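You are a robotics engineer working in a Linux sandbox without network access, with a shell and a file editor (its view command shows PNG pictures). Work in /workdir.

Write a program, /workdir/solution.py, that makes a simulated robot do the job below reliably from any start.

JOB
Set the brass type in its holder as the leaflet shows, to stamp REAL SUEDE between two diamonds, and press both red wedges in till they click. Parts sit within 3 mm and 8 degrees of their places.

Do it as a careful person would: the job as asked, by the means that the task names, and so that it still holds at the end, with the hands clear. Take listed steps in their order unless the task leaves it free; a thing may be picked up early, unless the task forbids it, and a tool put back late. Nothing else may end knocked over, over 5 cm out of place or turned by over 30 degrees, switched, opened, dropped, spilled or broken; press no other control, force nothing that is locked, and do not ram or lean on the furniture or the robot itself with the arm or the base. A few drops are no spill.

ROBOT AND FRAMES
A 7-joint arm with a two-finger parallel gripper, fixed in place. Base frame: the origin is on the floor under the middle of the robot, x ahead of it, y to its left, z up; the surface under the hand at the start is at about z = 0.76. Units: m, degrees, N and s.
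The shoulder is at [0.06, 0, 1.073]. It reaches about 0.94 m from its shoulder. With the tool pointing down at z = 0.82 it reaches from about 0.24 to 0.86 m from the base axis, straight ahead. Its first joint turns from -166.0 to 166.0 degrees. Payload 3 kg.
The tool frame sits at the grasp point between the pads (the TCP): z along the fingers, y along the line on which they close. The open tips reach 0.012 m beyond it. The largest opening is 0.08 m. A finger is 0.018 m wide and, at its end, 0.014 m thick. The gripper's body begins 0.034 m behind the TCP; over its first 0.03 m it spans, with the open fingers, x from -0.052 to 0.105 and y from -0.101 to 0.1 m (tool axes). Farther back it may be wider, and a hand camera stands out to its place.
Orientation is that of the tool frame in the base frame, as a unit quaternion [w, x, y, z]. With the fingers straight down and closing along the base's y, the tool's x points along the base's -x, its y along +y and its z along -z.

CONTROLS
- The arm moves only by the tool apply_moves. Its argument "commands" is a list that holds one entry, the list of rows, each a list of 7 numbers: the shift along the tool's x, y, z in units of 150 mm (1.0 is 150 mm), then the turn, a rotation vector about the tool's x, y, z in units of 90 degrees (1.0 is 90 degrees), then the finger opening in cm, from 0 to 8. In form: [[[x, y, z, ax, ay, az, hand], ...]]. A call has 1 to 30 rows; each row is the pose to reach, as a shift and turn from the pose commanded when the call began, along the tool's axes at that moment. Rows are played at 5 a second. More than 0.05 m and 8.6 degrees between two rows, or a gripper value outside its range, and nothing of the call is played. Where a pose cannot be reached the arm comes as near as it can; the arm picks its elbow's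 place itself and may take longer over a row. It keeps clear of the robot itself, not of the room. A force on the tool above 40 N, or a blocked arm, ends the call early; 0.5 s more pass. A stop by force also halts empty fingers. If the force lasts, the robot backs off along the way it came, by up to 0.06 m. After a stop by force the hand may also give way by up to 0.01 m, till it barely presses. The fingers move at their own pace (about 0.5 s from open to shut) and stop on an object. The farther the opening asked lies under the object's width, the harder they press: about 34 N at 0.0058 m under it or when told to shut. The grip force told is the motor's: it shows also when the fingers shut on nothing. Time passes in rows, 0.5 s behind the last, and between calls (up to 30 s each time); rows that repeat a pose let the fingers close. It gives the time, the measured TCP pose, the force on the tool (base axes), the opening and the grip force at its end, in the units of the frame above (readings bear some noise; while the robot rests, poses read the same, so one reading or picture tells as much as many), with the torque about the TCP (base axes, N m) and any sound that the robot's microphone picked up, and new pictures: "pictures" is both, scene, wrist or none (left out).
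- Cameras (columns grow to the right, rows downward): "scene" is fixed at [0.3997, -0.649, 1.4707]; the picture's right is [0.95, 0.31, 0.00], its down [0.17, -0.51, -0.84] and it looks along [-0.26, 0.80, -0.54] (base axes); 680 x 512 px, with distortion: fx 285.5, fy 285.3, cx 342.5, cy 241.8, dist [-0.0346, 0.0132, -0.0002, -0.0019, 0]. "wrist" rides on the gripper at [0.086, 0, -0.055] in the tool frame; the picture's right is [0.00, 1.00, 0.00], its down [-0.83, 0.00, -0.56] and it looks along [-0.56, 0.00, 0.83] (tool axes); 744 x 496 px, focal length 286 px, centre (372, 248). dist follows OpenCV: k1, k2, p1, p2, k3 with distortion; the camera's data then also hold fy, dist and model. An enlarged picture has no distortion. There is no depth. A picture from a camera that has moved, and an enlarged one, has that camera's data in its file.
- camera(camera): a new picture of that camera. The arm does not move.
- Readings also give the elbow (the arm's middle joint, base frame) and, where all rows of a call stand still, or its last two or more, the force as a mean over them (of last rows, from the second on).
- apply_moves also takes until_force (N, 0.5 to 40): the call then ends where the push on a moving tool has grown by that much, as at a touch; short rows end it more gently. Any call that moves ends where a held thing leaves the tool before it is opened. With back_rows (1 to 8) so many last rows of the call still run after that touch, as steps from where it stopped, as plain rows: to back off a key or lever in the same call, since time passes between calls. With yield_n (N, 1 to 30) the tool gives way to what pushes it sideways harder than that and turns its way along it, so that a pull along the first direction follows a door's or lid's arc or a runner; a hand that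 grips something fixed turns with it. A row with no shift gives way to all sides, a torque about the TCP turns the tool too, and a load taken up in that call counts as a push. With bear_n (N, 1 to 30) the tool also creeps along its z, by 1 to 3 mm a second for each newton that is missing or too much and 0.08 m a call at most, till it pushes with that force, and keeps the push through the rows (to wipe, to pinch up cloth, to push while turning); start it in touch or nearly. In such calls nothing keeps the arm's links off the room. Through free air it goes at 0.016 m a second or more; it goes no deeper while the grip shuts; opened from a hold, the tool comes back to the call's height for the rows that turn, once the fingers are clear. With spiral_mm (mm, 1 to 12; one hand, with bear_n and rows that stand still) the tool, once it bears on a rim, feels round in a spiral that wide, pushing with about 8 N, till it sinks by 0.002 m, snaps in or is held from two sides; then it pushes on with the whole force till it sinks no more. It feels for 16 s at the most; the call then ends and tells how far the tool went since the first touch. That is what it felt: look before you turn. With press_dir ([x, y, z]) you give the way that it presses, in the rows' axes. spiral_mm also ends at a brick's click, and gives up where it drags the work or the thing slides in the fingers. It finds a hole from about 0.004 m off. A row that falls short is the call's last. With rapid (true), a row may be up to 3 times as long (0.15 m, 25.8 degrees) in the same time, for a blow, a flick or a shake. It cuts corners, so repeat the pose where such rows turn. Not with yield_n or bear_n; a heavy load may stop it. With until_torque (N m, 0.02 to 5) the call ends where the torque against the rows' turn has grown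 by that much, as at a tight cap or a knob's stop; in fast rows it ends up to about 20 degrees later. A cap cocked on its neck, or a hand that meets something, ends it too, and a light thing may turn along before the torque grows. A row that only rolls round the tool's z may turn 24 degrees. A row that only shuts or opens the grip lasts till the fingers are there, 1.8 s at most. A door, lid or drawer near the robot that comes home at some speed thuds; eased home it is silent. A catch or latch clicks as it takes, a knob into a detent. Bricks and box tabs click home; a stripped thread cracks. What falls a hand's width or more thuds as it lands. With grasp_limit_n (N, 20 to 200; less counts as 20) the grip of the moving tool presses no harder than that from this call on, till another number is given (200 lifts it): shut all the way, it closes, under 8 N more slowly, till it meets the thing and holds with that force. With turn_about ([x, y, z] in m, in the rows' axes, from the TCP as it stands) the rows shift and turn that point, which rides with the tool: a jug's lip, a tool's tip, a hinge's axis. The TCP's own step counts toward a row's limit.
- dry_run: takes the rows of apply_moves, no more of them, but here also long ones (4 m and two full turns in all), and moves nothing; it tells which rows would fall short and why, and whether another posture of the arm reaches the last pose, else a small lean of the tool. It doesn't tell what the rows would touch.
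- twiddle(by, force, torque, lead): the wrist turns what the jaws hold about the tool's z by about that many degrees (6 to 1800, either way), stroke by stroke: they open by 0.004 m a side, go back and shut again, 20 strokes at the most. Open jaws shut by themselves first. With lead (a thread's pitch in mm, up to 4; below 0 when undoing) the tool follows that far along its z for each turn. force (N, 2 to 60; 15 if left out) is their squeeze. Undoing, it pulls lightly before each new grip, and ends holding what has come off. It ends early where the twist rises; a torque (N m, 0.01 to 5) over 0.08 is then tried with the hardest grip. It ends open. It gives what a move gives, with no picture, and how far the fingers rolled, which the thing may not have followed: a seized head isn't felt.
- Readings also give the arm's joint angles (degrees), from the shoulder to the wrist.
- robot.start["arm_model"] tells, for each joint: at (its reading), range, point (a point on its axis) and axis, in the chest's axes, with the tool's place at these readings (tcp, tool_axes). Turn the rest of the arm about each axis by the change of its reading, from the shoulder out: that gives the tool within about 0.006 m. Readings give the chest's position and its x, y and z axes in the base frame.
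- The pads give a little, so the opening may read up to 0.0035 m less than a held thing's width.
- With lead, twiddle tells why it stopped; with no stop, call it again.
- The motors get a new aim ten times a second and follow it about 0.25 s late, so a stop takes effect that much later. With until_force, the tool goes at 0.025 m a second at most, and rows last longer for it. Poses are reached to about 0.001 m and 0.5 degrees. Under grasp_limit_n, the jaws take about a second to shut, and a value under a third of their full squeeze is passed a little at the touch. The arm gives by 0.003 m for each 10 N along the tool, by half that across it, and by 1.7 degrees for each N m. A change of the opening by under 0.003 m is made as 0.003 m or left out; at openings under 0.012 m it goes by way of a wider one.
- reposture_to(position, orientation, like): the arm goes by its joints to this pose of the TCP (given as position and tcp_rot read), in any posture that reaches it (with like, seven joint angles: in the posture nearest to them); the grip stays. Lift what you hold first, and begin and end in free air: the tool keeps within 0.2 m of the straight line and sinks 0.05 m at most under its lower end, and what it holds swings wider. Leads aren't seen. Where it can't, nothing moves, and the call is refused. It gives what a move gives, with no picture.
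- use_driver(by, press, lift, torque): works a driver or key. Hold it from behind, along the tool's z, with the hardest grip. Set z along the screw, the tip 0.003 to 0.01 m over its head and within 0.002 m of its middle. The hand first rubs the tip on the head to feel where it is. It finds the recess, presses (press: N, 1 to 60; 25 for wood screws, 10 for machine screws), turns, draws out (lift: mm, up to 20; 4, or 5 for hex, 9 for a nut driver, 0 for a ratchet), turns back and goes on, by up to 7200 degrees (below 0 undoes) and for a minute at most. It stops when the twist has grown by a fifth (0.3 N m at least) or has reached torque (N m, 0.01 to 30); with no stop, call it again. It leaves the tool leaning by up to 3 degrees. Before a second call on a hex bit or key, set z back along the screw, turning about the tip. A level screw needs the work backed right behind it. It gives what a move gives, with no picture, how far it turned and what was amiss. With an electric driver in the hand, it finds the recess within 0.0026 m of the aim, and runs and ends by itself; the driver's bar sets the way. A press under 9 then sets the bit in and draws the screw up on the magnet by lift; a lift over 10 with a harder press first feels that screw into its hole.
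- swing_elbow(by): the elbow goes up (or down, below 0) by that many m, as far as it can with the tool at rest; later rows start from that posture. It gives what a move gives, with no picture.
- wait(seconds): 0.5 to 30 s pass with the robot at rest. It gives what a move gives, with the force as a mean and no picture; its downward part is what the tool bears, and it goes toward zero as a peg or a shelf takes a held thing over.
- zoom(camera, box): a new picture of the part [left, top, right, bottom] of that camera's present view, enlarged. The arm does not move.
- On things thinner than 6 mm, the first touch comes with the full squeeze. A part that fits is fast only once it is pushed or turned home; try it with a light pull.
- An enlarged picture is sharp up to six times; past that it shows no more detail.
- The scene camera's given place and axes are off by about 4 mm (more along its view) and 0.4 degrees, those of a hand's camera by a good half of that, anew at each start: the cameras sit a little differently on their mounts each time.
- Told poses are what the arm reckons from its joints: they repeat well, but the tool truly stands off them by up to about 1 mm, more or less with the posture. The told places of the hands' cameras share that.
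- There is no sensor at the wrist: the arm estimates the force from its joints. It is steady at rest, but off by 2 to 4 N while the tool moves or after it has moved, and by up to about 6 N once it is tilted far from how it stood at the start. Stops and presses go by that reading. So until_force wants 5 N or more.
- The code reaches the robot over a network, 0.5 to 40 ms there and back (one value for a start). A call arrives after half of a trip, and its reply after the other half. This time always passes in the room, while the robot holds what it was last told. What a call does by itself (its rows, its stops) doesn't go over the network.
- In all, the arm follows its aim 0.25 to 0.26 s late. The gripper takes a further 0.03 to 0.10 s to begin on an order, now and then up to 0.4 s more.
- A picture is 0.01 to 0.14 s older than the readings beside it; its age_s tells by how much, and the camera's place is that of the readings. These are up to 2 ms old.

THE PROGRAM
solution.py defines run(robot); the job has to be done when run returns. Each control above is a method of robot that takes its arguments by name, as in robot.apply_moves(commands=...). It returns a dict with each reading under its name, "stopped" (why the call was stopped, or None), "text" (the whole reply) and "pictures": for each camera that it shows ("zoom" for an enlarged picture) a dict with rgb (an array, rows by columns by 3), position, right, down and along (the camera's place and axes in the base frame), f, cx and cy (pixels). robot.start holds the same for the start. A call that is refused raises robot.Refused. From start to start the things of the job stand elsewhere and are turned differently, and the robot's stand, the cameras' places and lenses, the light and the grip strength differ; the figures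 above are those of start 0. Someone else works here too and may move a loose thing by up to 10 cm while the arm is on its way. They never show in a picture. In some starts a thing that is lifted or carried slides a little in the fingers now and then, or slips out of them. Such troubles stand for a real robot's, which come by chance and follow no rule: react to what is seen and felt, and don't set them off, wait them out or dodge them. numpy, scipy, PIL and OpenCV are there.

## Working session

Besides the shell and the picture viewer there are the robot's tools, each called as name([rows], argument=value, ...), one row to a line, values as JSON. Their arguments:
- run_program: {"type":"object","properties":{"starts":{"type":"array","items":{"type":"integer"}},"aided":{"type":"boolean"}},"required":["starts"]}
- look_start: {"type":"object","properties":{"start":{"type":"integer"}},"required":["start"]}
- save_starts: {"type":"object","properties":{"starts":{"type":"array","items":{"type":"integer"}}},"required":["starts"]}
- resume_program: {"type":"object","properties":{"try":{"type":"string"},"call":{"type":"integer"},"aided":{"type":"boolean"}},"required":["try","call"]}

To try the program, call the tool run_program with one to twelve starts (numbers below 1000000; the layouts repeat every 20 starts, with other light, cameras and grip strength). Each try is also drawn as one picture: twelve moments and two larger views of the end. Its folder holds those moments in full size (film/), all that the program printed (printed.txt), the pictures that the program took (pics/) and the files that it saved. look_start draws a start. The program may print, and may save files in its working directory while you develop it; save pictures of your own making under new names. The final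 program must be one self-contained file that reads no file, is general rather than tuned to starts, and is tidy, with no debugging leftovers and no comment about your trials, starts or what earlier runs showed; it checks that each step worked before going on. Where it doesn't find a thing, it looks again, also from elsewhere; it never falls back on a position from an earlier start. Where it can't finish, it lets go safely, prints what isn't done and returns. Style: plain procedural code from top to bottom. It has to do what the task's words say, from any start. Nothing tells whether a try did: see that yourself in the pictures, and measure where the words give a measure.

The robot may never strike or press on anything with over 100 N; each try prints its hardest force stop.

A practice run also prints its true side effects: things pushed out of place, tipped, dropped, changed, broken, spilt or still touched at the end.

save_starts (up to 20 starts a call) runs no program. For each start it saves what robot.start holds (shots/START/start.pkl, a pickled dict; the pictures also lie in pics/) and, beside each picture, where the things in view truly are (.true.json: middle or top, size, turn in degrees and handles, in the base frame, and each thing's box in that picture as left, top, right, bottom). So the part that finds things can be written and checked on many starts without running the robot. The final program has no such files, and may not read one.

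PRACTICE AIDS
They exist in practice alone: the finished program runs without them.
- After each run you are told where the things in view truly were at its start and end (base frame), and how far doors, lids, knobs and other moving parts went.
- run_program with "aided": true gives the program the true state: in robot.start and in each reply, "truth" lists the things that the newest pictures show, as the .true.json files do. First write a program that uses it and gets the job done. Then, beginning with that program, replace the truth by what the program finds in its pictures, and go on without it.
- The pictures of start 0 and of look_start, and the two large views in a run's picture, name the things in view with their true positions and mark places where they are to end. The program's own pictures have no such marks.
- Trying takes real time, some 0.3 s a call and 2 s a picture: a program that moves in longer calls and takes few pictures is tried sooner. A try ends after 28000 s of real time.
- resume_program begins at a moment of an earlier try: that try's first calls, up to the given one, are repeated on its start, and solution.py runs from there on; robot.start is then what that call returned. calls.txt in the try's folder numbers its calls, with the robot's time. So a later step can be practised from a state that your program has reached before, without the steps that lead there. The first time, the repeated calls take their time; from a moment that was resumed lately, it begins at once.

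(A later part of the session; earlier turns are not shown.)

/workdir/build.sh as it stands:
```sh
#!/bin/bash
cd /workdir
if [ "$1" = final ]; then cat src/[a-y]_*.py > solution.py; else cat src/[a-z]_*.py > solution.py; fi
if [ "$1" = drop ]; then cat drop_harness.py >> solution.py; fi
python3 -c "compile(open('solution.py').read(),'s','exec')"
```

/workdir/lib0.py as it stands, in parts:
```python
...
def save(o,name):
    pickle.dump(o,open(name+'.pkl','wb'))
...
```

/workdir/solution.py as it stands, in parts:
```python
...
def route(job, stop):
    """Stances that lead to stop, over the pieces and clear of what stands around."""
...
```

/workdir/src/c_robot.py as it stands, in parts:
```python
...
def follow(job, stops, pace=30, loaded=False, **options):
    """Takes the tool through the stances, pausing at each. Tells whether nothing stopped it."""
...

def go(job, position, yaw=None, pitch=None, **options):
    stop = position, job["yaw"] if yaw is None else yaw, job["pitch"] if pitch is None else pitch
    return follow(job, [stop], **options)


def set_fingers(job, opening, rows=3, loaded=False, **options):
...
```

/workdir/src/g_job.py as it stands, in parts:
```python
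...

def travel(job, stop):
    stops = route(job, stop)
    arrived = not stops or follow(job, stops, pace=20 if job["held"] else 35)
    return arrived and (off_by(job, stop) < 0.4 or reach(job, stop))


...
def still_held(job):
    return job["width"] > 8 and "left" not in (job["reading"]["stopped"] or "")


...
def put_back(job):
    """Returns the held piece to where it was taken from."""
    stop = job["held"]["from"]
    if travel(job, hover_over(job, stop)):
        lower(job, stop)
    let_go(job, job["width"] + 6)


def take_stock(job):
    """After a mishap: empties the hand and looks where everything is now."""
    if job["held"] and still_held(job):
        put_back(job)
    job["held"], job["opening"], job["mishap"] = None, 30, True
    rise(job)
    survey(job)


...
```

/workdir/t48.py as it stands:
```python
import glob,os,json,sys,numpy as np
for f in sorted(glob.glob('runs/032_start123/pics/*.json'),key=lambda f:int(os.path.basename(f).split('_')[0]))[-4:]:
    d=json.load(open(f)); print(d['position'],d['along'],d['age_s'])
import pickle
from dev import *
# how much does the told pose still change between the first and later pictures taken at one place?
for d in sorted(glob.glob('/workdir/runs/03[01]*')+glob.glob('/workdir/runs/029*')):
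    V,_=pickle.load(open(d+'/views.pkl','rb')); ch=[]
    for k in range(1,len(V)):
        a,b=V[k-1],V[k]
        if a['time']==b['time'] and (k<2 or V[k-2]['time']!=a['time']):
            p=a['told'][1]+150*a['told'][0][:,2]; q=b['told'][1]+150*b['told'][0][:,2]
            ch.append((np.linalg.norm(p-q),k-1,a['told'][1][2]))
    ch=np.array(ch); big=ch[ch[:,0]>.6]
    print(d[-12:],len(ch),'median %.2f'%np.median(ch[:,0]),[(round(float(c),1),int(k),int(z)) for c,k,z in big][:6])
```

```bash
cd /workdir && ls runs/032_*123* runs | head -80; f=$(ls -d runs/032_*123*); tail -25 $f/calls.txt | cut -c1-220
```

```text
runs:
002_start1
003_start0
004_start0
005_start0
006_start5
007_start20
007_start21
008_start22
008_start23
008_start24
008_start25
008_start26
008_start28
008_start29
008_start31
008_start34
008_start35
008_start36
008_start37
009_start2
010_start2
011_start21
011_start24
011_start25
011_start34
012_start13
013_start16
014_start0
015_start13
016_start41
016_start43
016_start45
017_start44
017_start46
017_start61
017_start63
018_start40
018_start42
018_start47
018_start48
018_start49
018_start50
019_start51
019_start52
019_start54
020_start52
021_start52
022_start52
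023_start55
023_start56
024_start57
024_start58
024_start59
025_start60
025_start78
025_start79
026_start62
026_start64
026_start65
026_start66
026_start67
026_start69
027_start21
027_start70
027_start73
027_start75
027_start76
027_start77
027_start98
027_start99
028_start77
028_start80
028_start81
029_start100
029_start101
029_start102
029_start103
029_start104
029_start105
527 611.9 s apply_moves
528 613.0 s apply_moves
529 614.3 s apply_moves
530 615.4 s apply_moves
531 616.3 s apply_moves
532 617.2 s apply_moves
533 618.1 s apply_moves
534 619.0 s apply_moves
535 620.6 s apply_moves
536 621.5 s apply_moves
537 626.3 s apply_moves
538 626.3 s zoom
539 626.4 s zoom
540 628.6 s apply_moves
541 628.6 s zoom
542 630.8 s apply_moves
543 630.8 s zoom
544 630.9 s zoom
545 631.0 s zoom
546 631.2 s zoom
547 634.9 s apply_moves
548 634.9 s zoom
549 635.0 s zoom
550 635.2 s zoom
551 635.4 s zoom
```

```bash
cd /workdir && python3 t48.py 2>&1 | tail -32; sed -n 1,400p src/f_plan.py | grep -n "def route" -A48
```

```text
[0.2056, 0.3898, 0.9644] [0.3997, 0.4, -0.8247] 0.134
[0.2054, 0.3897, 0.9635] [0.3992, 0.3995, -0.8252] 0.107
[0.2054, 0.3898, 0.9639] [0.3994, 0.3996, -0.8251] 0.12
[0.2054, 0.3898, 0.964] [0.3994, 0.3996, -0.8251] 0.12
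029_start100 38 median 0.17 [(0.7, 38, 892), (0.8, 49, 892)]
029_start101 44 median 0.23 [(1.1, 72, 892), (1.1, 97, 890)]
029_start102 41 median 0.17 [(0.7, 123, 891)]
029_start103 52 median 0.14 [(0.6, 156, 892)]
029_start104 53 median 0.22 [(0.6, 75, 1155), (0.6, 124, 1154), (0.6, 182, 1154)]
029_start105 59 median 0.13 [(0.9, 73, 892), (0.8, 89, 892), (0.9, 110, 892)]
029_start106 44 median 0.15 [(0.7, 37, 892)]
029_start107 41 median 0.13 [(0.7, 38, 893), (1.0, 103, 891), (0.6, 124, 892)]
029_start108 50 median 0.18 [(0.6, 56, 892), (0.9, 77, 892)]
029_start109 44 median 0.14 [(0.7, 26, 1154), (0.6, 57, 868), (0.9, 110, 891)]
030_start110 39 median 0.22 [(0.8, 87, 893)]
030_start111 51 median 0.19 [(0.7, 62, 892), (0.6, 82, 834)]
030_start112 49 median 0.14 [(0.7, 138, 892)]
030_start113 41 median 0.16 [(1.0, 57, 892)]
030_start114 47 median 0.17 [(0.9, 147, 1154)]
030_start115 57 median 0.14 []
030_start116 48 median 0.10 []
030_start117 42 median 0.17 [(1.0, 65, 892)]
030_start118 46 median 0.19 [(0.9, 101, 892), (0.8, 145, 1153), (0.9, 152, 963)]
030_start119 62 median 0.16 [(0.7, 48, 893), (0.8, 170, 892), (0.7, 198, 892), (0.7, 213, 963)]
031_start103 59 median 0.15 [(0.6, 69, 892), (1.0, 98, 891)]
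031_start111 43 median 0.14 [(0.7, 92, 892)]
031_start120 46 median 0.14 [(1.1, 54, 892), (0.6, 94, 893)]
031_start121 43 median 0.21 [(0.7, 50, 892), (0.7, 53, 892), (0.7, 60, 891), (0.6, 109, 892), (0.8, 118, 891)]
031_start122 42 median 0.23 [(0.6, 17, 1153), (0.9, 42, 893), (0.9, 66, 892), (0.6, 73, 912)]
/031_start77 59 median 0.16 [(0.9, 17, 1151), (0.8, 54, 890), (0.7, 62, 890), (0.7, 65, 889), (0.6, 103, 890)]
108:def route(job, stop):
109-    """Stances that lead to stop, over the pieces and clear of what stands around."""
110-    start = at_height(stance(job), max(job["aim"][1][2], job["holder"][1][2] + CARRY_HEIGHT))
111-    boxes, opening = boxes_around(job, pieces_but(job)), max(job["opening"], job["width"])
112-    enough = 0.95 * min(2, room(job, start, opening, boxes), room(job, stop, opening, boxes))
113-    hub = to_world(job["board"], [0, -30, 0])
114-    turnings = [(start[0], stop[0]), (start[0], start[0]), (stop[0], stop[0]), (hub, hub)]
115-    detours = [[(begin, *start[1:]), (finish, *stop[1:])] for begin, finish in turnings]
116-    if job["held"]:
117-        vias = lane(job, start[0], stop[0])
118-        legs = np.linalg.norm(np.diff([start[0], *vias, stop[0]], axis=0)[:, :2], axis=1) + 0.1
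119-        detours = [[(via, *(np.array(start[1:]) * (1 - part) + np.array(stop[1:]) * part))
120-                    for via, part in zip(vias, parts)] for parts in (legs.cumsum() / legs.sum(), (0, 1), (0, 0))
121-                   ] + detours
122-    if abs(start[2]) + abs(stop[2]) > 8:
123-        detours = [way for detour in detours for way in (detour, [(place, yaw, 0.0) for place, yaw, _ in detour])]
124-    best, most = (-np.inf, None), max(lean(start), lean(stop), 0.1) + 0.03
125-    for lift, detour in product((0, 30, 80, 260), detours):
126-        top = max(start[0][2], stop[0][2], job["holder"][1][2] + CARRY_HEIGHT + lift)
127-        stops = [start, *(at_height(step, top) for step in (start, *detour, stop)), stop]
128-        stops = [b for a, b in zip([stance(job)] + stops, stops) if np.abs(np.r_[a] - np.r_[b]).max() > 0.3]
129-        steps = [step for a, b in zip([start] + stops, stops) for step in between(a, b, 20)]
130-        least = min((min(room(job, step, opening, boxes), 3 if lean(step) < most else 0.6) for step in steps),
131-                    default=enough)
132-        if least >= enough:
133-            return stops
134-        best = max(best, (least, stops), key=lambda entry: entry[0])
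135-    if best[0] < 0.5:
136-        raise GiveUp("there is no clear way for the hand")
137-    return best[1]
138-
139-
140-def within_reach(job, stop):
141-    """Asks the arm whether it can turn level to over this stance, and go down to it."""
142-    here, hover = stance(job), hover_over(job, stop)
143-    stops = [here, hover, stop] if abs(hover[1] - here[1]) < 20 else [here, (*here[:2], 0), (*hover[:2], 0), stop]
144-    path = [step for a, b in zip(stops, stops[1:]) for step in between(a, b, 60)[::-5][::-1]]
145-    return "row" not in job["robot"].dry_run(commands=[rows_to(job, path)])["text"].partition("fall short")[2]
146-
147-
148-def lowest_point(body, axes):
149-    return (body["corners"] @ axes[2]).min()
150-
151-
152-def cost_of(grip):
153-    return grip["cost"]
154-
155-
156-def feasible(job, piece, ways):
```

```bash
cd /workdir && python3 - <<'E'
import re
p='src/c_robot.py'; s=open(p).read()
old='''def go(job, position, yaw=None, pitch=None, **options):
    stop = position, job["yaw"] if yaw is None else yaw, job["pitch"] if pitch is None else pitch
    return follow(job, [stop], **options)
'''
new='''def go(job, position, yaw=None, pitch=None, **options):
    """Goes straight to a stance and comes to rest there."""
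    stop = position, job["yaw"] if yaw is None else yaw, job["pitch"] if pitch is None else pitch
    return follow(job, [stop, stop], **options)
'''
assert old in s; open(p,'w').write(s.replace(old,new))
p='src/g_job.py'; s=open(p).read()
old='''def travel(job, stop):
    stops = route(job, stop)
    arrived = not stops or follow(job, stops, pace=20 if job["held"] else 35)
'''
new='''def travel(job, stop):
    """Goes to a stance by a clear way and comes to rest there. Tells whether it got there."""
    stops = route(job, stop)
    arrived = not stops or follow(job, stops + stops[-1:], pace=20 if job["held"] else 35)
'''
assert old in s; s=s.replace(old,new)
old='''    if job["held"] and still_held(job):
        put_back(job)
    job["held"], job["opening"], job["mishap"] = None, 30, True
'''
new='''    if job["held"] and still_held(job):
        put_back(job)
    elif job["held"]:
        print("A piece (%s) slipped out of the fingers; looking for it." % job["held"]["name"])
    job["held"], job["opening"], job["mishap"] = None, 30, True
'''
assert old in s; s=s.replace(old,new)
open(p,'w').write(s)
E
./build.sh final && diff final_v1.py solution.py; grep -n "go(job" solution.py; cp solution.py final_v2.py
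```

```text
427a428
>     """Goes straight to a stance and comes to rest there."""
429c430
<     return follow(job, [stop], **options)
---
>     return follow(job, [stop, stop], **options)
1301a1303
>     """Goes to a stance by a clear way and comes to rest there. Tells whether it got there."""
1303c1305
<     arrived = not stops or follow(job, stops, pace=20 if job["held"] else 35)
---
>     arrived = not stops or follow(job, stops + stops[-1:], pace=20 if job["held"] else 35)
1535a1538,1539
>     elif job["held"]:
>         print("A piece (%s) slipped out of the fingers; looking for it." % job["held"]["name"])
427:def go(job, position, yaw=None, pitch=None, **options):
530:    go(job, np.r_[job["aim"][1][:2], top])
534:        go(job, turn(Z, bearing) @ [radius, 0, top], bearing, 0)
539:        go(job, above, yaw_near(heading(pose[0][:, 1]), above))
556:    go(job, to_world(holder, [0, -20, 120]), ahead)
566:        go(job, to_world(holder, [0, 0, 120]) + forward * turn(Z, ahead + swing)[:, 0], ahead + swing)
593:    go(job, to_world(holder, [0, -60, SURVEY_HEIGHT]), yaw_near(heading(holder[0][:, 1]), holder[1]))
679:            go(job, place, yaw_near(heading(board[0][:, 1]), place))
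1445:    go(job, job["aim"][1] + grip["pull"] - 2 * Z, pace=3, loaded=True, until_force=2 * TOUCH)
1499:def let_go(job, opening):
1502:        go(job, job["aim"][1] + 1.5 * Z, pace=1)
1521:    let_go(job, job["width"] + 9)
1531:    let_go(job, job["width"] + 6)
1621:                let_go(job, SIZES[name][1] + 6)
1757:            let_go(job, job["width"] + 6)
1758:    go(job, at_height(stance(job), max(job["aim"][1][2], BENCH_LEVEL + 100))[0])
```

run_program(starts=[135,136,137,138,139,140,141,142,143,144,145,146])

```text
start 135: the program ran to its end; ended at 585 s after 486 calls; force stops 0; side effects: none; picture: runs/033_start135/film.png
truly, at the start (base frame, m): diamond type middle [0.201, 0.656, 0.781], turned 126.0 degrees; letter r type middle [0.406, 0.31, 0.781], turned 99.0 degrees; letter e type middle [0.115, 0.579, 0.781], turned -45.0 degrees; letter a type middle [0.106, 0.703, 0.781], turned -41.0 degrees; letter l type middle [0.239, 0.642, 0.781], turned -45.0 degrees; blank spacer middle [0.409, 0.204, 0.766], turned -103.0 degrees; letter s type middle [0.442, 0.346, 0.781], turned -45.0 degrees; letter u type middle [0.162, 0.626, 0.781], turned -45.0 degrees; letter e type middle [0.135, 0.669, 0.781], turned 77.0 degrees; letter d type middle [0.356, 0.34, 0.781], turned -132.0 degrees; letter e type middle [0.488, 0.393, 0.781], turned -45.0 degrees; diamond type middle [0.458, 0.423, 0.781], turned -45.0 degrees; red locking wedge middle [0.192, 0.595, 0.779], turned -45.0 degrees; red locking wedge middle [0.503, 0.285, 0.779], turned -45.0 degrees; letter o type middle [0.456, 0.238, 0.781], turned -45.0 degrees; letter f type middle [0.472, 0.316, 0.781], turned -45.0 degrees
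truly, at the end (base frame, m): diamond type middle [0.28, 0.558, 0.795], turned 135.0 degrees; letter r type middle [0.366, 0.472, 0.795], turned -45.0 degrees; letter e type middle [0.305, 0.532, 0.795], turned -45.0 degrees; letter a type middle [0.349, 0.489, 0.795], turned -45.0 degrees; letter l type middle [0.34, 0.497, 0.795], turned -45.0 degrees; blank spacer middle [0.331, 0.506, 0.792], turned -45.0 degrees; letter s type middle [0.323, 0.515, 0.795], turned -45.0 degrees; letter u type middle [0.314, 0.523, 0.795], turned -45.0 degrees; letter e type middle [0.288, 0.549, 0.795], turned -45.0 degrees; letter d type middle [0.297, 0.541, 0.795], turned -45.0 degrees; letter e type middle [0.357, 0.48, 0.795], turned -45.0 degrees; diamond type middle [0.374, 0.463, 0.795], turned -45.0 degrees; red locking wedge middle [0.384, 0.454, 0.793], turned -135.0 degrees; red locking wedge middle [0.269, 0.568, 0.793], turned 135.0 degrees; type holder middle [0.298, 0.482, 0.781], turned -45.0 degrees; type board middle [0.302, 0.486, 0.764], turned -45.0 degrees
Done: the row is set and both wedges have clicked.

start 136: the program ran to its end; ended at 646 s after 549 calls; force stops 0; side effects: none; picture: runs/033_start136/film.png
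truly, at the start (base frame, m): diamond type middle [0.279, 0.531, 0.781], turned -45.0 degrees; letter r type middle [0.466, 0.158, 0.781], turned -45.0 degrees; letter e type middle [0.186, 0.462, 0.781], turned -106.0 degrees; letter a type middle [0.172, 0.545, 0.781], turned -45.0 degrees; letter l type middle [0.31, 0.501, 0.781], turned -45.0 degrees; blank spacer middle [0.631, 0.231, 0.778], turned -108.0 degrees; letter s type middle [0.513, 0.204, 0.781], turned -45.0 degrees; letter u type middle [0.233, 0.484, 0.781], turned -45.0 degrees; letter e type middle [0.202, 0.515, 0.781], turned -45.0 degrees; letter d type middle [0.436, 0.188, 0.781], turned -45.0 degrees; letter e type middle [0.559, 0.251, 0.781], turned -45.0 degrees; diamond type middle [0.542, 0.288, 0.781], turned 83.0 degrees; red locking wedge middle [0.263, 0.454, 0.779], turned -45.0 degrees; red locking wedge middle [0.577, 0.164, 0.777], turned 148.0 degrees; letter f type middle [0.543, 0.174, 0.781], turned -45.0 degrees; letter p type middle [0.482, 0.235, 0.781], turned -45.0 degrees
truly, at the end (base frame, m): diamond type middle [0.35, 0.417, 0.795], turned 135.0 degrees; letter r type middle [0.436, 0.33, 0.795], turned -45.0 degrees; letter e type middle [0.359, 0.408, 0.795], turned -45.0 degrees; letter a type middle [0.419, 0.347, 0.795], turned -45.0 degrees; letter l type middle [0.411, 0.356, 0.795], turned -45.0 degrees; blank spacer middle [0.402, 0.364, 0.792], turned -45.0 degrees; letter s type middle [0.393, 0.373, 0.795], turned -45.0 degrees; letter u type middle [0.385, 0.383, 0.795], turned -45.0 degrees; letter e type middle [0.428, 0.339, 0.795], turned -45.0 degrees; letter d type middle [0.367, 0.399, 0.795], turned -45.0 degrees; letter e type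 middle [0.376, 0.391, 0.795], turned -45.0 degrees; diamond type middle [0.445, 0.322, 0.795], turned 135.0 degrees; red locking wedge middle [0.455, 0.312, 0.793], turned 45.0 degrees; red locking wedge middle [0.34, 0.427, 0.793], turned 135.0 degrees; type holder middle [0.368, 0.34, 0.781], turned -45.0 degrees; type board middle [0.373, 0.344, 0.764], turned -45.0 degrees
A piece (spacer) slipped out of the fingers; looking for it.
A piece (D) slipped out of the fingers; looking for it.
Done: the row is set and both wedges have clicked.

start 137: the program ran to its end; ended at 585 s after 461 calls; force stops 0; side effects: none; picture: runs/033_start137/film.png
truly, at the start (base frame, m): diamond type middle [0.279, 0.602, 0.781], turned -45.0 degrees; letter r type middle [0.485, 0.231, 0.781], turned 43.0 degrees; letter e type middle [0.203, 0.513, 0.781], turned 45.0 degrees; letter a type middle [0.172, 0.616, 0.781], turned -45.0 degrees; letter l type middle [0.309, 0.571, 0.781], turned -45.0 degrees; blank spacer middle [0.313, 0.335, 0.778], turned 7.0 degrees; letter s type middle [0.528, 0.284, 0.781], turned 130.0 degrees; letter u type middle [0.255, 0.554, 0.781], turned 120.0 degrees; letter e type middle [0.202, 0.586, 0.781], turned -45.0 degrees; letter d type middle [0.451, 0.27, 0.781], turned -170.0 degrees; letter e type middle [0.571, 0.327, 0.781], turned -10.0 degrees; diamond type middle [0.529, 0.352, 0.781], turned -45.0 degrees; red locking wedge middle [0.282, 0.52, 0.777], turned 153.0 degrees; red locking wedge middle [0.573, 0.214, 0.779], turned -45.0 degrees; letter p type middle [0.482, 0.306, 0.781], turned -45.0 degrees; letter f type middle [0.543, 0.245, 0.781], turned -45.0 degrees
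truly, at the end (base frame, m): diamond type middle [0.35, 0.487, 0.795], turned 135.0 degrees; letter r type middle [0.436, 0.402, 0.795], turned -45.0 degrees; letter e type middle [0.358, 0.479, 0.795], turned -45.0 degrees; letter a type middle [0.419, 0.419, 0.795], turned -45.0 degrees; letter l type middle [0.41, 0.427, 0.795], turned -45.0 degrees; blank spacer middle [0.401, 0.435, 0.792], turned -45.0 degrees; letter s type middle [0.393, 0.444, 0.795], turned -45.0 degrees; letter u type middle [0.384, 0.453, 0.795], turned -45.0 degrees; letter e type middle [0.427, 0.41, 0.795], turned -45.0 degrees; letter d type middle [0.368, 0.47, 0.795], turned -45.0 degrees; letter e type middle [0.376, 0.461, 0.795], turned -45.0 degrees; diamond type middle [0.444, 0.392, 0.795], turned -45.0 degrees; red locking wedge middle [0.34, 0.497, 0.793], turned 45.0 degrees; red locking wedge middle [0.455, 0.383, 0.793], turned 135.0 degrees; type holder middle [0.368, 0.411, 0.781], turned -45.0 degrees; type board middle [0.372, 0.415, 0.764], turned -45.0 degrees
Done: the row is set and both wedges have clicked.

start 138: the program ran to its end; ended at 575 s after 464 calls; force stops 0; side effects: none; picture: runs/033_start138/film.png
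truly, at the start (base frame, m): diamond type middle [0.404, 0.666, 0.781], turned 104.0 degrees; letter r type middle [0.607, 0.299, 0.781], turned -45.0 degrees; letter e type middle [0.327, 0.579, 0.781], turned -45.0 degrees; letter a type middle [0.313, 0.687, 0.781], turned -45.0 degrees; letter l type middle [0.451, 0.642, 0.781], turned -45.0 degrees; blank spacer middle [0.571, 0.287, 0.778], turned -159.0 degrees; letter s type middle [0.654, 0.346, 0.781], turned -45.0 degrees; letter u type middle [0.374, 0.626, 0.781], turned -45.0 degrees; letter e type middle [0.344, 0.656, 0.781], turned -45.0 degrees; letter d type middle [0.577, 0.33, 0.781], turned -45.0 degrees; letter e type middle [0.701, 0.392, 0.781], turned -45.0 degrees; diamond type middle [0.67, 0.423, 0.781], turned -45.0 degrees; red locking wedge middle [0.404, 0.595, 0.779], turned -45.0 degrees; red locking wedge middle [0.708, 0.291, 0.777], turned 53.0 degrees; letter o type middle [0.668, 0.238, 0.781], turned -45.0 degrees; letter f type middle [0.684, 0.315, 0.781], turned -45.0 degrees
truly, at the end (base frame, m): diamond type middle [0.492, 0.558, 0.795], turned -45.0 degrees; letter r type middle [0.578, 0.472, 0.795], turned -45.0 degrees; letter e type middle [0.518, 0.532, 0.795], turned -45.0 degrees; letter a type middle [0.56, 0.489, 0.795], turned -45.0 degrees; letter l type middle [0.552, 0.498, 0.795], turned -45.0 degrees; blank spacer middle [0.544, 0.506, 0.792], turned 135.0 degrees; letter s type middle [0.535, 0.515, 0.795], turned -45.0 degrees; letter u type middle [0.526, 0.524, 0.795], turned -45.0 degrees; letter e type middle [0.5, 0.549, 0.795], turned -45.0 degrees; letter d type middle [0.509, 0.541, 0.795], turned -45.0 degrees; letter e type middle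 [0.569, 0.481, 0.795], turned -45.0 degrees; diamond type middle [0.586, 0.463, 0.795], turned 135.0 degrees; red locking wedge middle [0.596, 0.453, 0.793], turned 45.0 degrees; red locking wedge middle [0.482, 0.568, 0.793], turned -45.0 degrees; type holder middle [0.51, 0.482, 0.781], turned -45.0 degrees; type board middle [0.514, 0.486, 0.764], turned -45.0 degrees
Done: the row is set and both wedges have clicked.

start 139: the program ran to its end; ended at 521 s after 437 calls; force stops 0; side effects: none; picture: runs/033_start139/film.png
truly, at the start (base frame, m): diamond type middle [0.314, 0.637, 0.781], turned -45.0 degrees; letter r type middle [0.501, 0.264, 0.781], turned -45.0 degrees; letter e type middle [0.221, 0.544, 0.781], turned -45.0 degrees; letter a type middle [0.207, 0.64, 0.781], turned -23.0 degrees; letter l type middle [0.345, 0.622, 0.781], turned -8.0 degrees; blank spacer middle [0.583, 0.415, 0.778], turned -161.0 degrees; letter s type middle [0.548, 0.311, 0.781], turned -45.0 degrees; letter u type middle [0.268, 0.591, 0.781], turned -45.0 degrees; letter e type middle [0.237, 0.621, 0.781], turned -45.0 degrees; letter d type middle [0.471, 0.294, 0.781], turned -45.0 degrees; letter e type middle [0.595, 0.357, 0.781], turned -45.0 degrees; diamond type middle [0.564, 0.388, 0.781], turned -45.0 degrees; red locking wedge middle [0.298, 0.56, 0.779], turned -45.0 degrees; red locking wedge middle [0.609, 0.25, 0.779], turned -45.0 degrees; letter b type middle [0.252, 0.513, 0.781], turned -45.0 degrees; type board middle [0.408, 0.451, 0.764], turned -45.0 degrees
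truly, at the end (base frame, m): diamond type middle [0.385, 0.523, 0.795], turned -45.0 degrees; letter r type middle [0.471, 0.437, 0.795], turned -45.0 degrees; letter e type middle [0.411, 0.497, 0.795], turned -45.0 degrees; letter a type middle [0.454, 0.454, 0.795], turned -45.0 degrees; letter l type middle [0.446, 0.462, 0.795], turned -45.0 degrees; blank spacer middle [0.437, 0.47, 0.792], turned 135.0 degrees; letter s type middle [0.429, 0.479, 0.795], turned -45.0 degrees; letter u type middle [0.42, 0.488, 0.795], turned -45.0 degrees; letter e type middle [0.463, 0.445, 0.795], turned -45.0 degrees; letter d type middle [0.402, 0.505, 0.795], turned -45.0 degrees; letter e type middle [0.394, 0.515, 0.795], turned -45.0 degrees; diamond type middle [0.48, 0.428, 0.795], turned -45.0 degrees; red locking wedge middle [0.49, 0.418, 0.793], turned 45.0 degrees; red locking wedge middle [0.375, 0.533, 0.793], turned -45.0 degrees; type holder middle [0.404, 0.446, 0.781], turned -45.0 degrees; type board middle [0.408, 0.451, 0.764], turned -45.0 degrees
Done: the row is set and both wedges have clicked.

start 140: the program ran to its end; ended at 533 s after 425 calls; force stops 0; side effects: none; picture: runs/033_start140/film.png
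truly, at the start (base frame, m): diamond type middle [0.334, 0.529, 0.781], turned -103.0 degrees; letter r type middle [0.537, 0.158, 0.781], turned -45.0 degrees; letter e type middle [0.257, 0.438, 0.781], turned -45.0 degrees; letter a type middle [0.243, 0.545, 0.781], turned -45.0 degrees; letter l type middle [0.374, 0.489, 0.781], turned 54.0 degrees; blank spacer middle [0.569, 0.135, 0.778], turned -67.0 degrees; letter s type middle [0.583, 0.204, 0.781], turned -45.0 degrees; letter u type middle [0.303, 0.484, 0.781], turned -45.0 degrees; letter e type middle [0.273, 0.515, 0.781], turned -45.0 degrees; letter d type middle [0.506, 0.188, 0.781], turned -45.0 degrees; letter e type middle [0.63, 0.251, 0.781], turned -45.0 degrees; diamond type middle [0.6, 0.281, 0.781], turned -45.0 degrees; red locking wedge middle [0.334, 0.454, 0.779], turned -45.0 degrees; red locking wedge middle [0.649, 0.165, 0.777], turned 86.0 degrees; letter o type middle [0.598, 0.097, 0.781], turned -45.0 degrees; letter f type middle [0.614, 0.174, 0.781], turned -45.0 degrees
truly, at the end (base frame, m): diamond type middle [0.421, 0.417, 0.795], turned 135.0 degrees; letter r type middle [0.507, 0.331, 0.795], turned -45.0 degrees; letter e type middle [0.447, 0.392, 0.795], turned -45.0 degrees; letter a type middle [0.49, 0.348, 0.795], turned -45.0 degrees; letter l type middle [0.482, 0.357, 0.795], turned -45.0 degrees; blank spacer middle [0.473, 0.365, 0.792], turned 135.0 degrees; letter s type middle [0.464, 0.373, 0.795], turned -45.0 degrees; letter u type middle [0.455, 0.383, 0.795], turned -45.0 degrees; letter e type middle [0.429, 0.408, 0.795], turned -45.0 degrees; letter d type middle [0.438, 0.4, 0.795], turned -45.0 degrees; letter e type middle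 [0.499, 0.339, 0.795], turned -45.0 degrees; diamond type middle [0.516, 0.322, 0.795], turned 135.0 degrees; red locking wedge middle [0.526, 0.312, 0.793], turned -136.0 degrees; red locking wedge middle [0.411, 0.427, 0.793], turned -45.0 degrees; type holder middle [0.439, 0.34, 0.781], turned -45.0 degrees; type board middle [0.444, 0.345, 0.764], turned -45.0 degrees
Done: the row is set and both wedges have clicked.

start 141: the program ran to its end; ended at 587 s after 500 calls; force stops 0; side effects: none; picture: runs/033_start141/film.png
truly, at the start (base frame, m): diamond type middle [0.35, 0.672, 0.781], turned -45.0 degrees; letter r type middle [0.537, 0.299, 0.781], turned -45.0 degrees; letter l type middle [0.361, 0.636, 0.781], turned -112.0 degrees; blank spacer middle [0.57, 0.399, 0.778], turned 36.0 degrees; letter s type middle [0.583, 0.346, 0.781], turned -45.0 degrees; letter d type middle [0.518, 0.332, 0.781], turned 147.0 degrees; letter e type middle [0.63, 0.392, 0.781], turned -45.0 degrees; diamond type middle [0.6, 0.423, 0.781], turned -45.0 degrees; red locking wedge middle [0.64, 0.272, 0.777], turned -12.0 degrees; letter p type middle [0.553, 0.376, 0.781], turned -45.0 degrees; letter o type middle [0.598, 0.238, 0.781], turned -45.0 degrees; letter f type middle [0.614, 0.315, 0.781], turned -45.0 degrees; type holder middle [0.439, 0.482, 0.781], turned -45.0 degrees; type board middle [0.443, 0.486, 0.764], turned -45.0 degrees
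truly, at the end (base frame, m): diamond type middle [0.421, 0.558, 0.795], turned -45.0 degrees; letter r type middle [0.507, 0.471, 0.795], turned -45.0 degrees; letter e type middle [0.43, 0.549, 0.795], turned -45.0 degrees; letter a type middle [0.49, 0.489, 0.795], turned -45.0 degrees; letter l type middle [0.482, 0.498, 0.795], turned -45.0 degrees; blank spacer middle [0.473, 0.506, 0.792], turned -45.0 degrees; letter s type middle [0.464, 0.514, 0.795], turned -45.0 degrees; letter u type middle [0.456, 0.523, 0.795], turned -45.0 degrees; letter e type middle [0.447, 0.532, 0.795], turned -45.0 degrees; letter d type middle [0.439, 0.54, 0.795], turned -45.0 degrees; letter e type middle [0.498, 0.48, 0.795], turned -45.0 degrees; diamond type middle [0.516, 0.463, 0.795], turned 135.0 degrees; red locking wedge middle [0.411, 0.568, 0.793], turned -45.0 degrees; red locking wedge middle [0.526, 0.453, 0.793], turned -45.0 degrees; type holder middle [0.439, 0.482, 0.781], turned -45.0 degrees; type board middle [0.443, 0.486, 0.764], turned -45.0 degrees
Done: the row is set and both wedges have clicked.

start 142: the program ran to its end; ended at 635 s after 529 calls; force stops 0; side effects: none; picture: runs/033_start142/film.png
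truly, at the start (base frame, m): diamond type middle [0.315, 0.708, 0.781], turned -45.0 degrees; letter r type middle [0.501, 0.334, 0.781], turned -45.0 degrees; letter e type middle [0.221, 0.614, 0.781], turned -45.0 degrees; letter a type middle [0.188, 0.713, 0.781], turned -168.0 degrees; letter l type middle [0.345, 0.677, 0.781], turned -45.0 degrees; blank spacer middle [0.686, 0.387, 0.778], turned -14.0 degrees; letter s type middle [0.548, 0.381, 0.781], turned -45.0 degrees; letter u type middle [0.267, 0.646, 0.781], turned 18.0 degrees; letter e type middle [0.238, 0.692, 0.781], turned -45.0 degrees; letter d type middle [0.46, 0.359, 0.781], turned 145.0 degrees; letter e type middle [0.575, 0.426, 0.781], turned 47.0 degrees; diamond type middle [0.564, 0.458, 0.781], turned -45.0 degrees; red locking wedge middle [0.298, 0.631, 0.779], turned -45.0 degrees; red locking wedge middle [0.609, 0.32, 0.779], turned -45.0 degrees; letter b type middle [0.252, 0.584, 0.781], turned -45.0 degrees
truly, at the end (base frame, m): diamond type middle [0.386, 0.593, 0.795], turned 135.0 degrees; letter r type middle [0.471, 0.507, 0.795], turned -45.0 degrees; letter e type middle [0.394, 0.584, 0.795], turned -45.0 degrees; letter a type middle [0.454, 0.524, 0.795], turned -45.0 degrees; letter l type middle [0.446, 0.533, 0.795], turned -45.0 degrees; blank spacer middle [0.437, 0.542, 0.792], turned 135.0 degrees; letter s type middle [0.428, 0.55, 0.795], turned -45.0 degrees; letter u type middle [0.42, 0.559, 0.795], turned -45.0 degrees; letter e type middle [0.411, 0.567, 0.795], turned -45.0 degrees; letter d type middle [0.403, 0.576, 0.795], turned -45.0 degrees; letter e type middle [0.463, 0.516, 0.795], turned -45.0 degrees; diamond type middle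 [0.48, 0.498, 0.795], turned 135.0 degrees; red locking wedge middle [0.49, 0.489, 0.793], turned 135.0 degrees; red locking wedge middle [0.376, 0.603, 0.793], turned -45.0 degrees; type holder middle [0.404, 0.517, 0.781], turned -45.0 degrees; type board middle [0.408, 0.521, 0.764], turned -45.0 degrees
A piece (E) slipped out of the fingers; looking for it.
Done: the row is set and both wedges have clicked.

start 143: the program ran to its end; ended at 615 s after 515 calls; force stops 0; side effects: none; picture: runs/033_start143/film.png
truly, at the start (base frame, m): diamond type middle [0.179, 0.629, 0.781], turned -85.0 degrees; letter r type middle [0.36, 0.264, 0.781], turned -45.0 degrees; letter e type middle [0.097, 0.55, 0.781], turned 56.0 degrees; letter a type middle [0.085, 0.651, 0.781], turned -55.0 degrees; letter l type middle [0.203, 0.607, 0.781], turned -45.0 degrees; blank spacer middle [0.323, 0.221, 0.768], turned 136.0 degrees; letter s type middle [0.406, 0.311, 0.781], turned -45.0 degrees; letter u type middle [0.126, 0.59, 0.781], turned -45.0 degrees; letter e type middle [0.096, 0.621, 0.781], turned -45.0 degrees; letter d type middle [0.329, 0.294, 0.781], turned -45.0 degrees; letter e type middle [0.453, 0.357, 0.781], turned -45.0 degrees; diamond type middle [0.423, 0.388, 0.781], turned -45.0 degrees; red locking wedge middle [0.157, 0.56, 0.779], turned -45.0 degrees; red locking wedge middle [0.467, 0.25, 0.779], turned -45.0 degrees; letter b type middle [0.11, 0.513, 0.781], turned -45.0 degrees; type holder middle [0.262, 0.446, 0.781], turned -45.0 degrees
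truly, at the end (base frame, m): diamond type middle [0.245, 0.522, 0.795], turned 135.0 degrees; letter r type middle [0.33, 0.437, 0.795], turned -45.0 degrees; letter e type middle [0.254, 0.513, 0.795], turned -45.0 degrees; letter a type middle [0.313, 0.453, 0.795], turned -45.0 degrees; letter l type middle [0.305, 0.462, 0.795], turned -45.0 degrees; blank spacer middle [0.296, 0.47, 0.792], turned -45.0 degrees; letter s type middle [0.288, 0.479, 0.795], turned -45.0 degrees; letter u type middle [0.279, 0.487, 0.795], turned -45.0 degrees; letter e type middle [0.27, 0.496, 0.795], turned -45.0 degrees; letter d type middle [0.262, 0.505, 0.795], turned -45.0 degrees; letter e type middle [0.322, 0.445, 0.795], turned -45.0 degrees; diamond type middle [0.339, 0.428, 0.795], turned 135.0 degrees; red locking wedge middle [0.349, 0.418, 0.793], turned -135.0 degrees; red locking wedge middle [0.234, 0.533, 0.793], turned 135.0 degrees; type holder middle [0.262, 0.446, 0.781], turned -45.0 degrees; type board middle [0.266, 0.451, 0.764], turned -45.0 degrees
A piece (E) slipped out of the fingers; looking for it.
Done: the row is set and both wedges have clicked.

start 144: the program ran to its end; ended at 530 s after 433 calls; force stops 0; side effects: none; picture: runs/033_start144/film.png
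truly, at the start (base frame, m): diamond type middle [0.304, 0.704, 0.781], turned -174.0 degrees; letter r type middle [0.511, 0.346, 0.781], turned -62.0 degrees; letter e type middle [0.221, 0.614, 0.781], turned -45.0 degrees; letter a type middle [0.22, 0.729, 0.781], turned -168.0 degrees; letter l type middle [0.35, 0.657, 0.781], turned -147.0 degrees; blank spacer middle [0.682, 0.341, 0.766], turned -44.0 degrees; letter s type middle [0.548, 0.381, 0.781], turned -45.0 degrees; letter u type middle [0.268, 0.661, 0.781], turned -45.0 degrees; letter e type middle [0.238, 0.692, 0.781], turned -45.0 degrees; letter d type middle [0.471, 0.365, 0.781], turned -45.0 degrees; letter e type middle [0.586, 0.436, 0.781], turned 67.0 degrees; diamond type middle [0.564, 0.458, 0.781], turned -45.0 degrees; red locking wedge middle [0.298, 0.631, 0.779], turned -45.0 degrees; red locking wedge middle [0.609, 0.32, 0.779], turned -45.0 degrees; letter o type middle [0.562, 0.274, 0.781], turned -45.0 degrees
truly, at the end (base frame, m): diamond type middle [0.386, 0.594, 0.795], turned 135.0 degrees; letter r type middle [0.471, 0.508, 0.795], turned -45.0 degrees; letter e type middle [0.411, 0.568, 0.795], turned -45.0 degrees; letter a type middle [0.454, 0.524, 0.795], turned -45.0 degrees; letter l type middle [0.446, 0.533, 0.795], turned -45.0 degrees; blank spacer middle [0.437, 0.541, 0.792], turned 135.0 degrees; letter s type middle [0.429, 0.55, 0.795], turned -45.0 degrees; letter u type middle [0.419, 0.559, 0.795], turned -45.0 degrees; letter e type middle [0.463, 0.516, 0.795], turned -45.0 degrees; letter d type middle [0.402, 0.576, 0.795], turned -45.0 degrees; letter e type middle [0.394, 0.585, 0.795], turned -45.0 degrees; diamond type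 middle [0.48, 0.499, 0.795], turned 135.0 degrees; red locking wedge middle [0.49, 0.489, 0.793], turned -135.0 degrees; red locking wedge middle [0.375, 0.603, 0.793], turned -45.0 degrees; type holder middle [0.404, 0.517, 0.781], turned -45.0 degrees; type board middle [0.408, 0.521, 0.764], turned -45.0 degrees
Done: the row is set and both wedges have clicked.

start 145: the program ran to its end; ended at 570 s after 470 calls; force stops 0; side effects: none; picture: runs/033_start145/film.png
truly, at the start (base frame, m): diamond type middle [0.315, 0.566, 0.781], turned -45.0 degrees; letter r type middle [0.508, 0.184, 0.781], turned 53.0 degrees; letter e type middle [0.221, 0.473, 0.781], turned -45.0 degrees; letter a type middle [0.17, 0.614, 0.766], turned -47.0 degrees; letter l type middle [0.345, 0.536, 0.781], turned -45.0 degrees; blank spacer middle [0.667, 0.255, 0.778], turned -11.0 degrees; letter s type middle [0.548, 0.24, 0.781], turned -45.0 degrees; letter u type middle [0.268, 0.52, 0.781], turned -45.0 degrees; letter e type middle [0.238, 0.55, 0.781], turned -45.0 degrees; letter d type middle [0.484, 0.227, 0.781], turned 145.0 degrees; letter e type middle [0.587, 0.269, 0.781], turned 143.0 degrees; diamond type middle [0.564, 0.317, 0.781], turned -45.0 degrees; red locking wedge middle [0.298, 0.489, 0.779], turned -45.0 degrees; red locking wedge middle [0.609, 0.179, 0.779], turned -45.0 degrees; letter b type middle [0.252, 0.443, 0.781], turned -45.0 degrees
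truly, at the end (base frame, m): diamond type middle [0.386, 0.452, 0.795], turned -45.0 degrees; letter r type middle [0.472, 0.366, 0.795], turned -45.0 degrees; letter e type middle [0.394, 0.444, 0.795], turned -45.0 degrees; letter a type middle [0.455, 0.383, 0.795], turned -45.0 degrees; letter l type middle [0.446, 0.392, 0.795], turned -45.0 degrees; blank spacer middle [0.437, 0.4, 0.792], turned -45.0 degrees; letter s type middle [0.429, 0.409, 0.795], turned -45.0 degrees; letter u type middle [0.42, 0.418, 0.795], turned -45.0 degrees; letter e type middle [0.411, 0.426, 0.795], turned -45.0 degrees; letter d type middle [0.403, 0.435, 0.795], turned -45.0 degrees; letter e type middle [0.463, 0.375, 0.795], turned -45.0 degrees; diamond type middle [0.48, 0.358, 0.795], turned -45.0 degrees; red locking wedge middle [0.49, 0.347, 0.793], turned 45.0 degrees; red locking wedge middle [0.376, 0.462, 0.793], turned -45.0 degrees; type holder middle [0.404, 0.376, 0.781], turned -45.0 degrees; type board middle [0.408, 0.38, 0.764], turned -45.0 degrees
Done: the row is set and both wedges have clicked.

start 146: the program ran to its end; ended at 599 s after 503 calls; force stops 0; side effects: none; picture: runs/033_start146/film.png
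truly, at the start (base frame, m): diamond type middle [0.244, 0.708, 0.781], turned -45.0 degrees; letter r type middle [0.415, 0.333, 0.781], turned 108.0 degrees; letter e type middle [0.151, 0.614, 0.781], turned -45.0 degrees; letter a type middle [0.136, 0.722, 0.781], turned -45.0 degrees; letter l type middle [0.274, 0.677, 0.781], turned -45.0 degrees; blank spacer middle [0.42, 0.608, 0.766], turned 162.0 degrees; letter s type middle [0.477, 0.381, 0.781], turned -45.0 degrees; letter u type middle [0.197, 0.661, 0.781], turned -45.0 degrees; letter e type middle [0.167, 0.692, 0.781], turned -45.0 degrees; letter d type middle [0.4, 0.365, 0.781], turned -45.0 degrees; letter e type middle [0.524, 0.428, 0.781], turned -45.0 degrees; diamond type middle [0.509, 0.467, 0.781], turned 46.0 degrees; red locking wedge middle [0.228, 0.631, 0.779], turned -45.0 degrees; red locking wedge middle [0.538, 0.32, 0.779], turned -45.0 degrees; letter o type middle [0.491, 0.274, 0.781], turned -45.0 degrees; letter p type middle [0.447, 0.412, 0.781], turned -45.0 degrees
truly, at the end (base frame, m): diamond type middle [0.315, 0.593, 0.795], turned -45.0 degrees; letter r type middle [0.401, 0.507, 0.795], turned -45.0 degrees; letter e type middle [0.341, 0.567, 0.795], turned -45.0 degrees; letter a type middle [0.384, 0.524, 0.795], turned -45.0 degrees; letter l type middle [0.375, 0.532, 0.795], turned -45.0 degrees; blank spacer middle [0.367, 0.541, 0.792], turned 135.0 degrees; letter s type middle [0.359, 0.55, 0.795], turned -45.0 degrees; letter u type middle [0.35, 0.559, 0.795], turned -45.0 degrees; letter e type middle [0.324, 0.584, 0.795], turned -45.0 degrees; letter d type middle [0.333, 0.575, 0.795], turned -45.0 degrees; letter e type middle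 [0.393, 0.515, 0.795], turned -45.0 degrees; diamond type middle [0.409, 0.498, 0.795], turned 135.0 degrees; red locking wedge middle [0.419, 0.489, 0.793], turned -135.0 degrees; red locking wedge middle [0.305, 0.603, 0.793], turned 135.0 degrees; type holder middle [0.333, 0.517, 0.781], turned -45.0 degrees; type board middle [0.337, 0.521, 0.764], turned -45.0 degrees
Done: the row is set and both wedges have clicked.
```

```bash
cd /workdir && grep -c slipped runs/033_*/printed.txt; grep -h "Not done" runs/033_*/printed.txt; md5sum solution.py final_v2.py; awk 'length>120' solution.py | wc -l; grep -nE "open\(|pickle|truth|start [0-9]|TODO|debug" solution.py; python3 -m pyflakes solution.py 2>&1 | head
```

```text
runs/033_start135/printed.txt:0
runs/033_start136/printed.txt:2
runs/033_start137/printed.txt:0
runs/033_start138/printed.txt:0
runs/033_start139/printed.txt:0
runs/033_start140/printed.txt:0
runs/033_start141/printed.txt:0
runs/033_start142/printed.txt:1
runs/033_start143/printed.txt:1
runs/033_start144/printed.txt:0
runs/033_start145/printed.txt:0
runs/033_start146/printed.txt:0
539aba13a34f630a3d4c461d6e4bf5f0  solution.py
539aba13a34f630a3d4c461d6e4bf5f0  final_v2.py
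0
python3.13: No module named pyflakes
```

View /workdir/runs/033_start136/film.png

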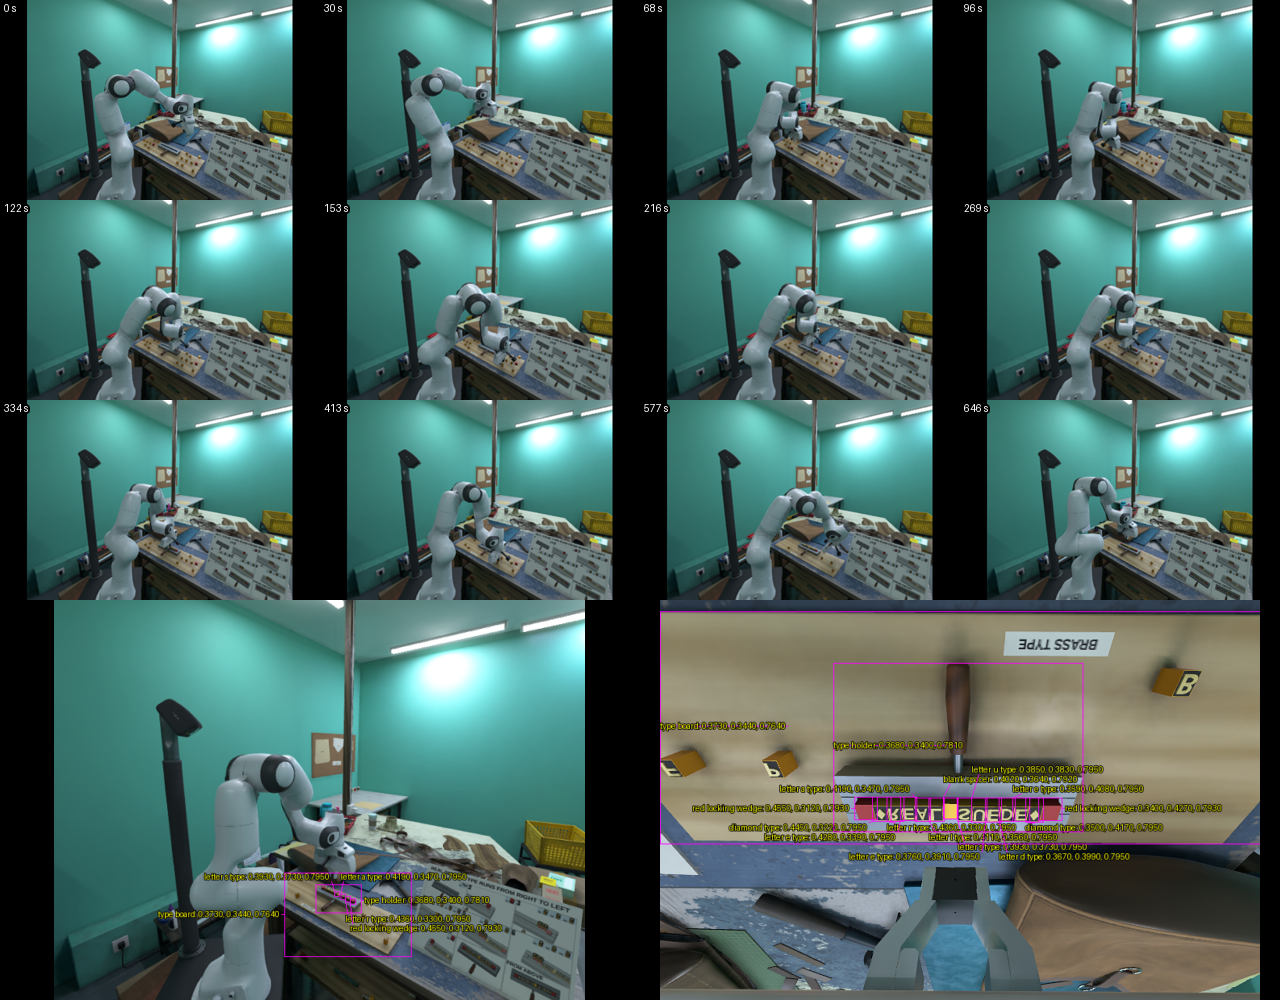

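```bash
cd /workdir && python3 - <<'E'
import glob,os
from PIL import Image, ImageDraw
tiles=[]
for d in sorted(glob.glob('runs/033_*')):
    fs=sorted(glob.glob(d+'/pics/*.png'),key=lambda f:int(os.path.basename(f).split('_')[0]))
    im=Image.open(fs[-4]).convert('RGB'); w,h=im.size
    im=im.crop((0,int(h*.25),w,int(h*.7))); ImageDraw.Draw(im).text((4,4),d[-3:],fill=(255,0,0)); tiles.append(im)
w,h=tiles[0].size
M=Image.new('RGB',(2*w,6*h))
for k,t in enumerate(tiles): M.paste(t,((k%2)*w,(k//2)*h))
M.save('pics/end033.png'); print(M.size)
E
```

```text
(1488, 1338)
```

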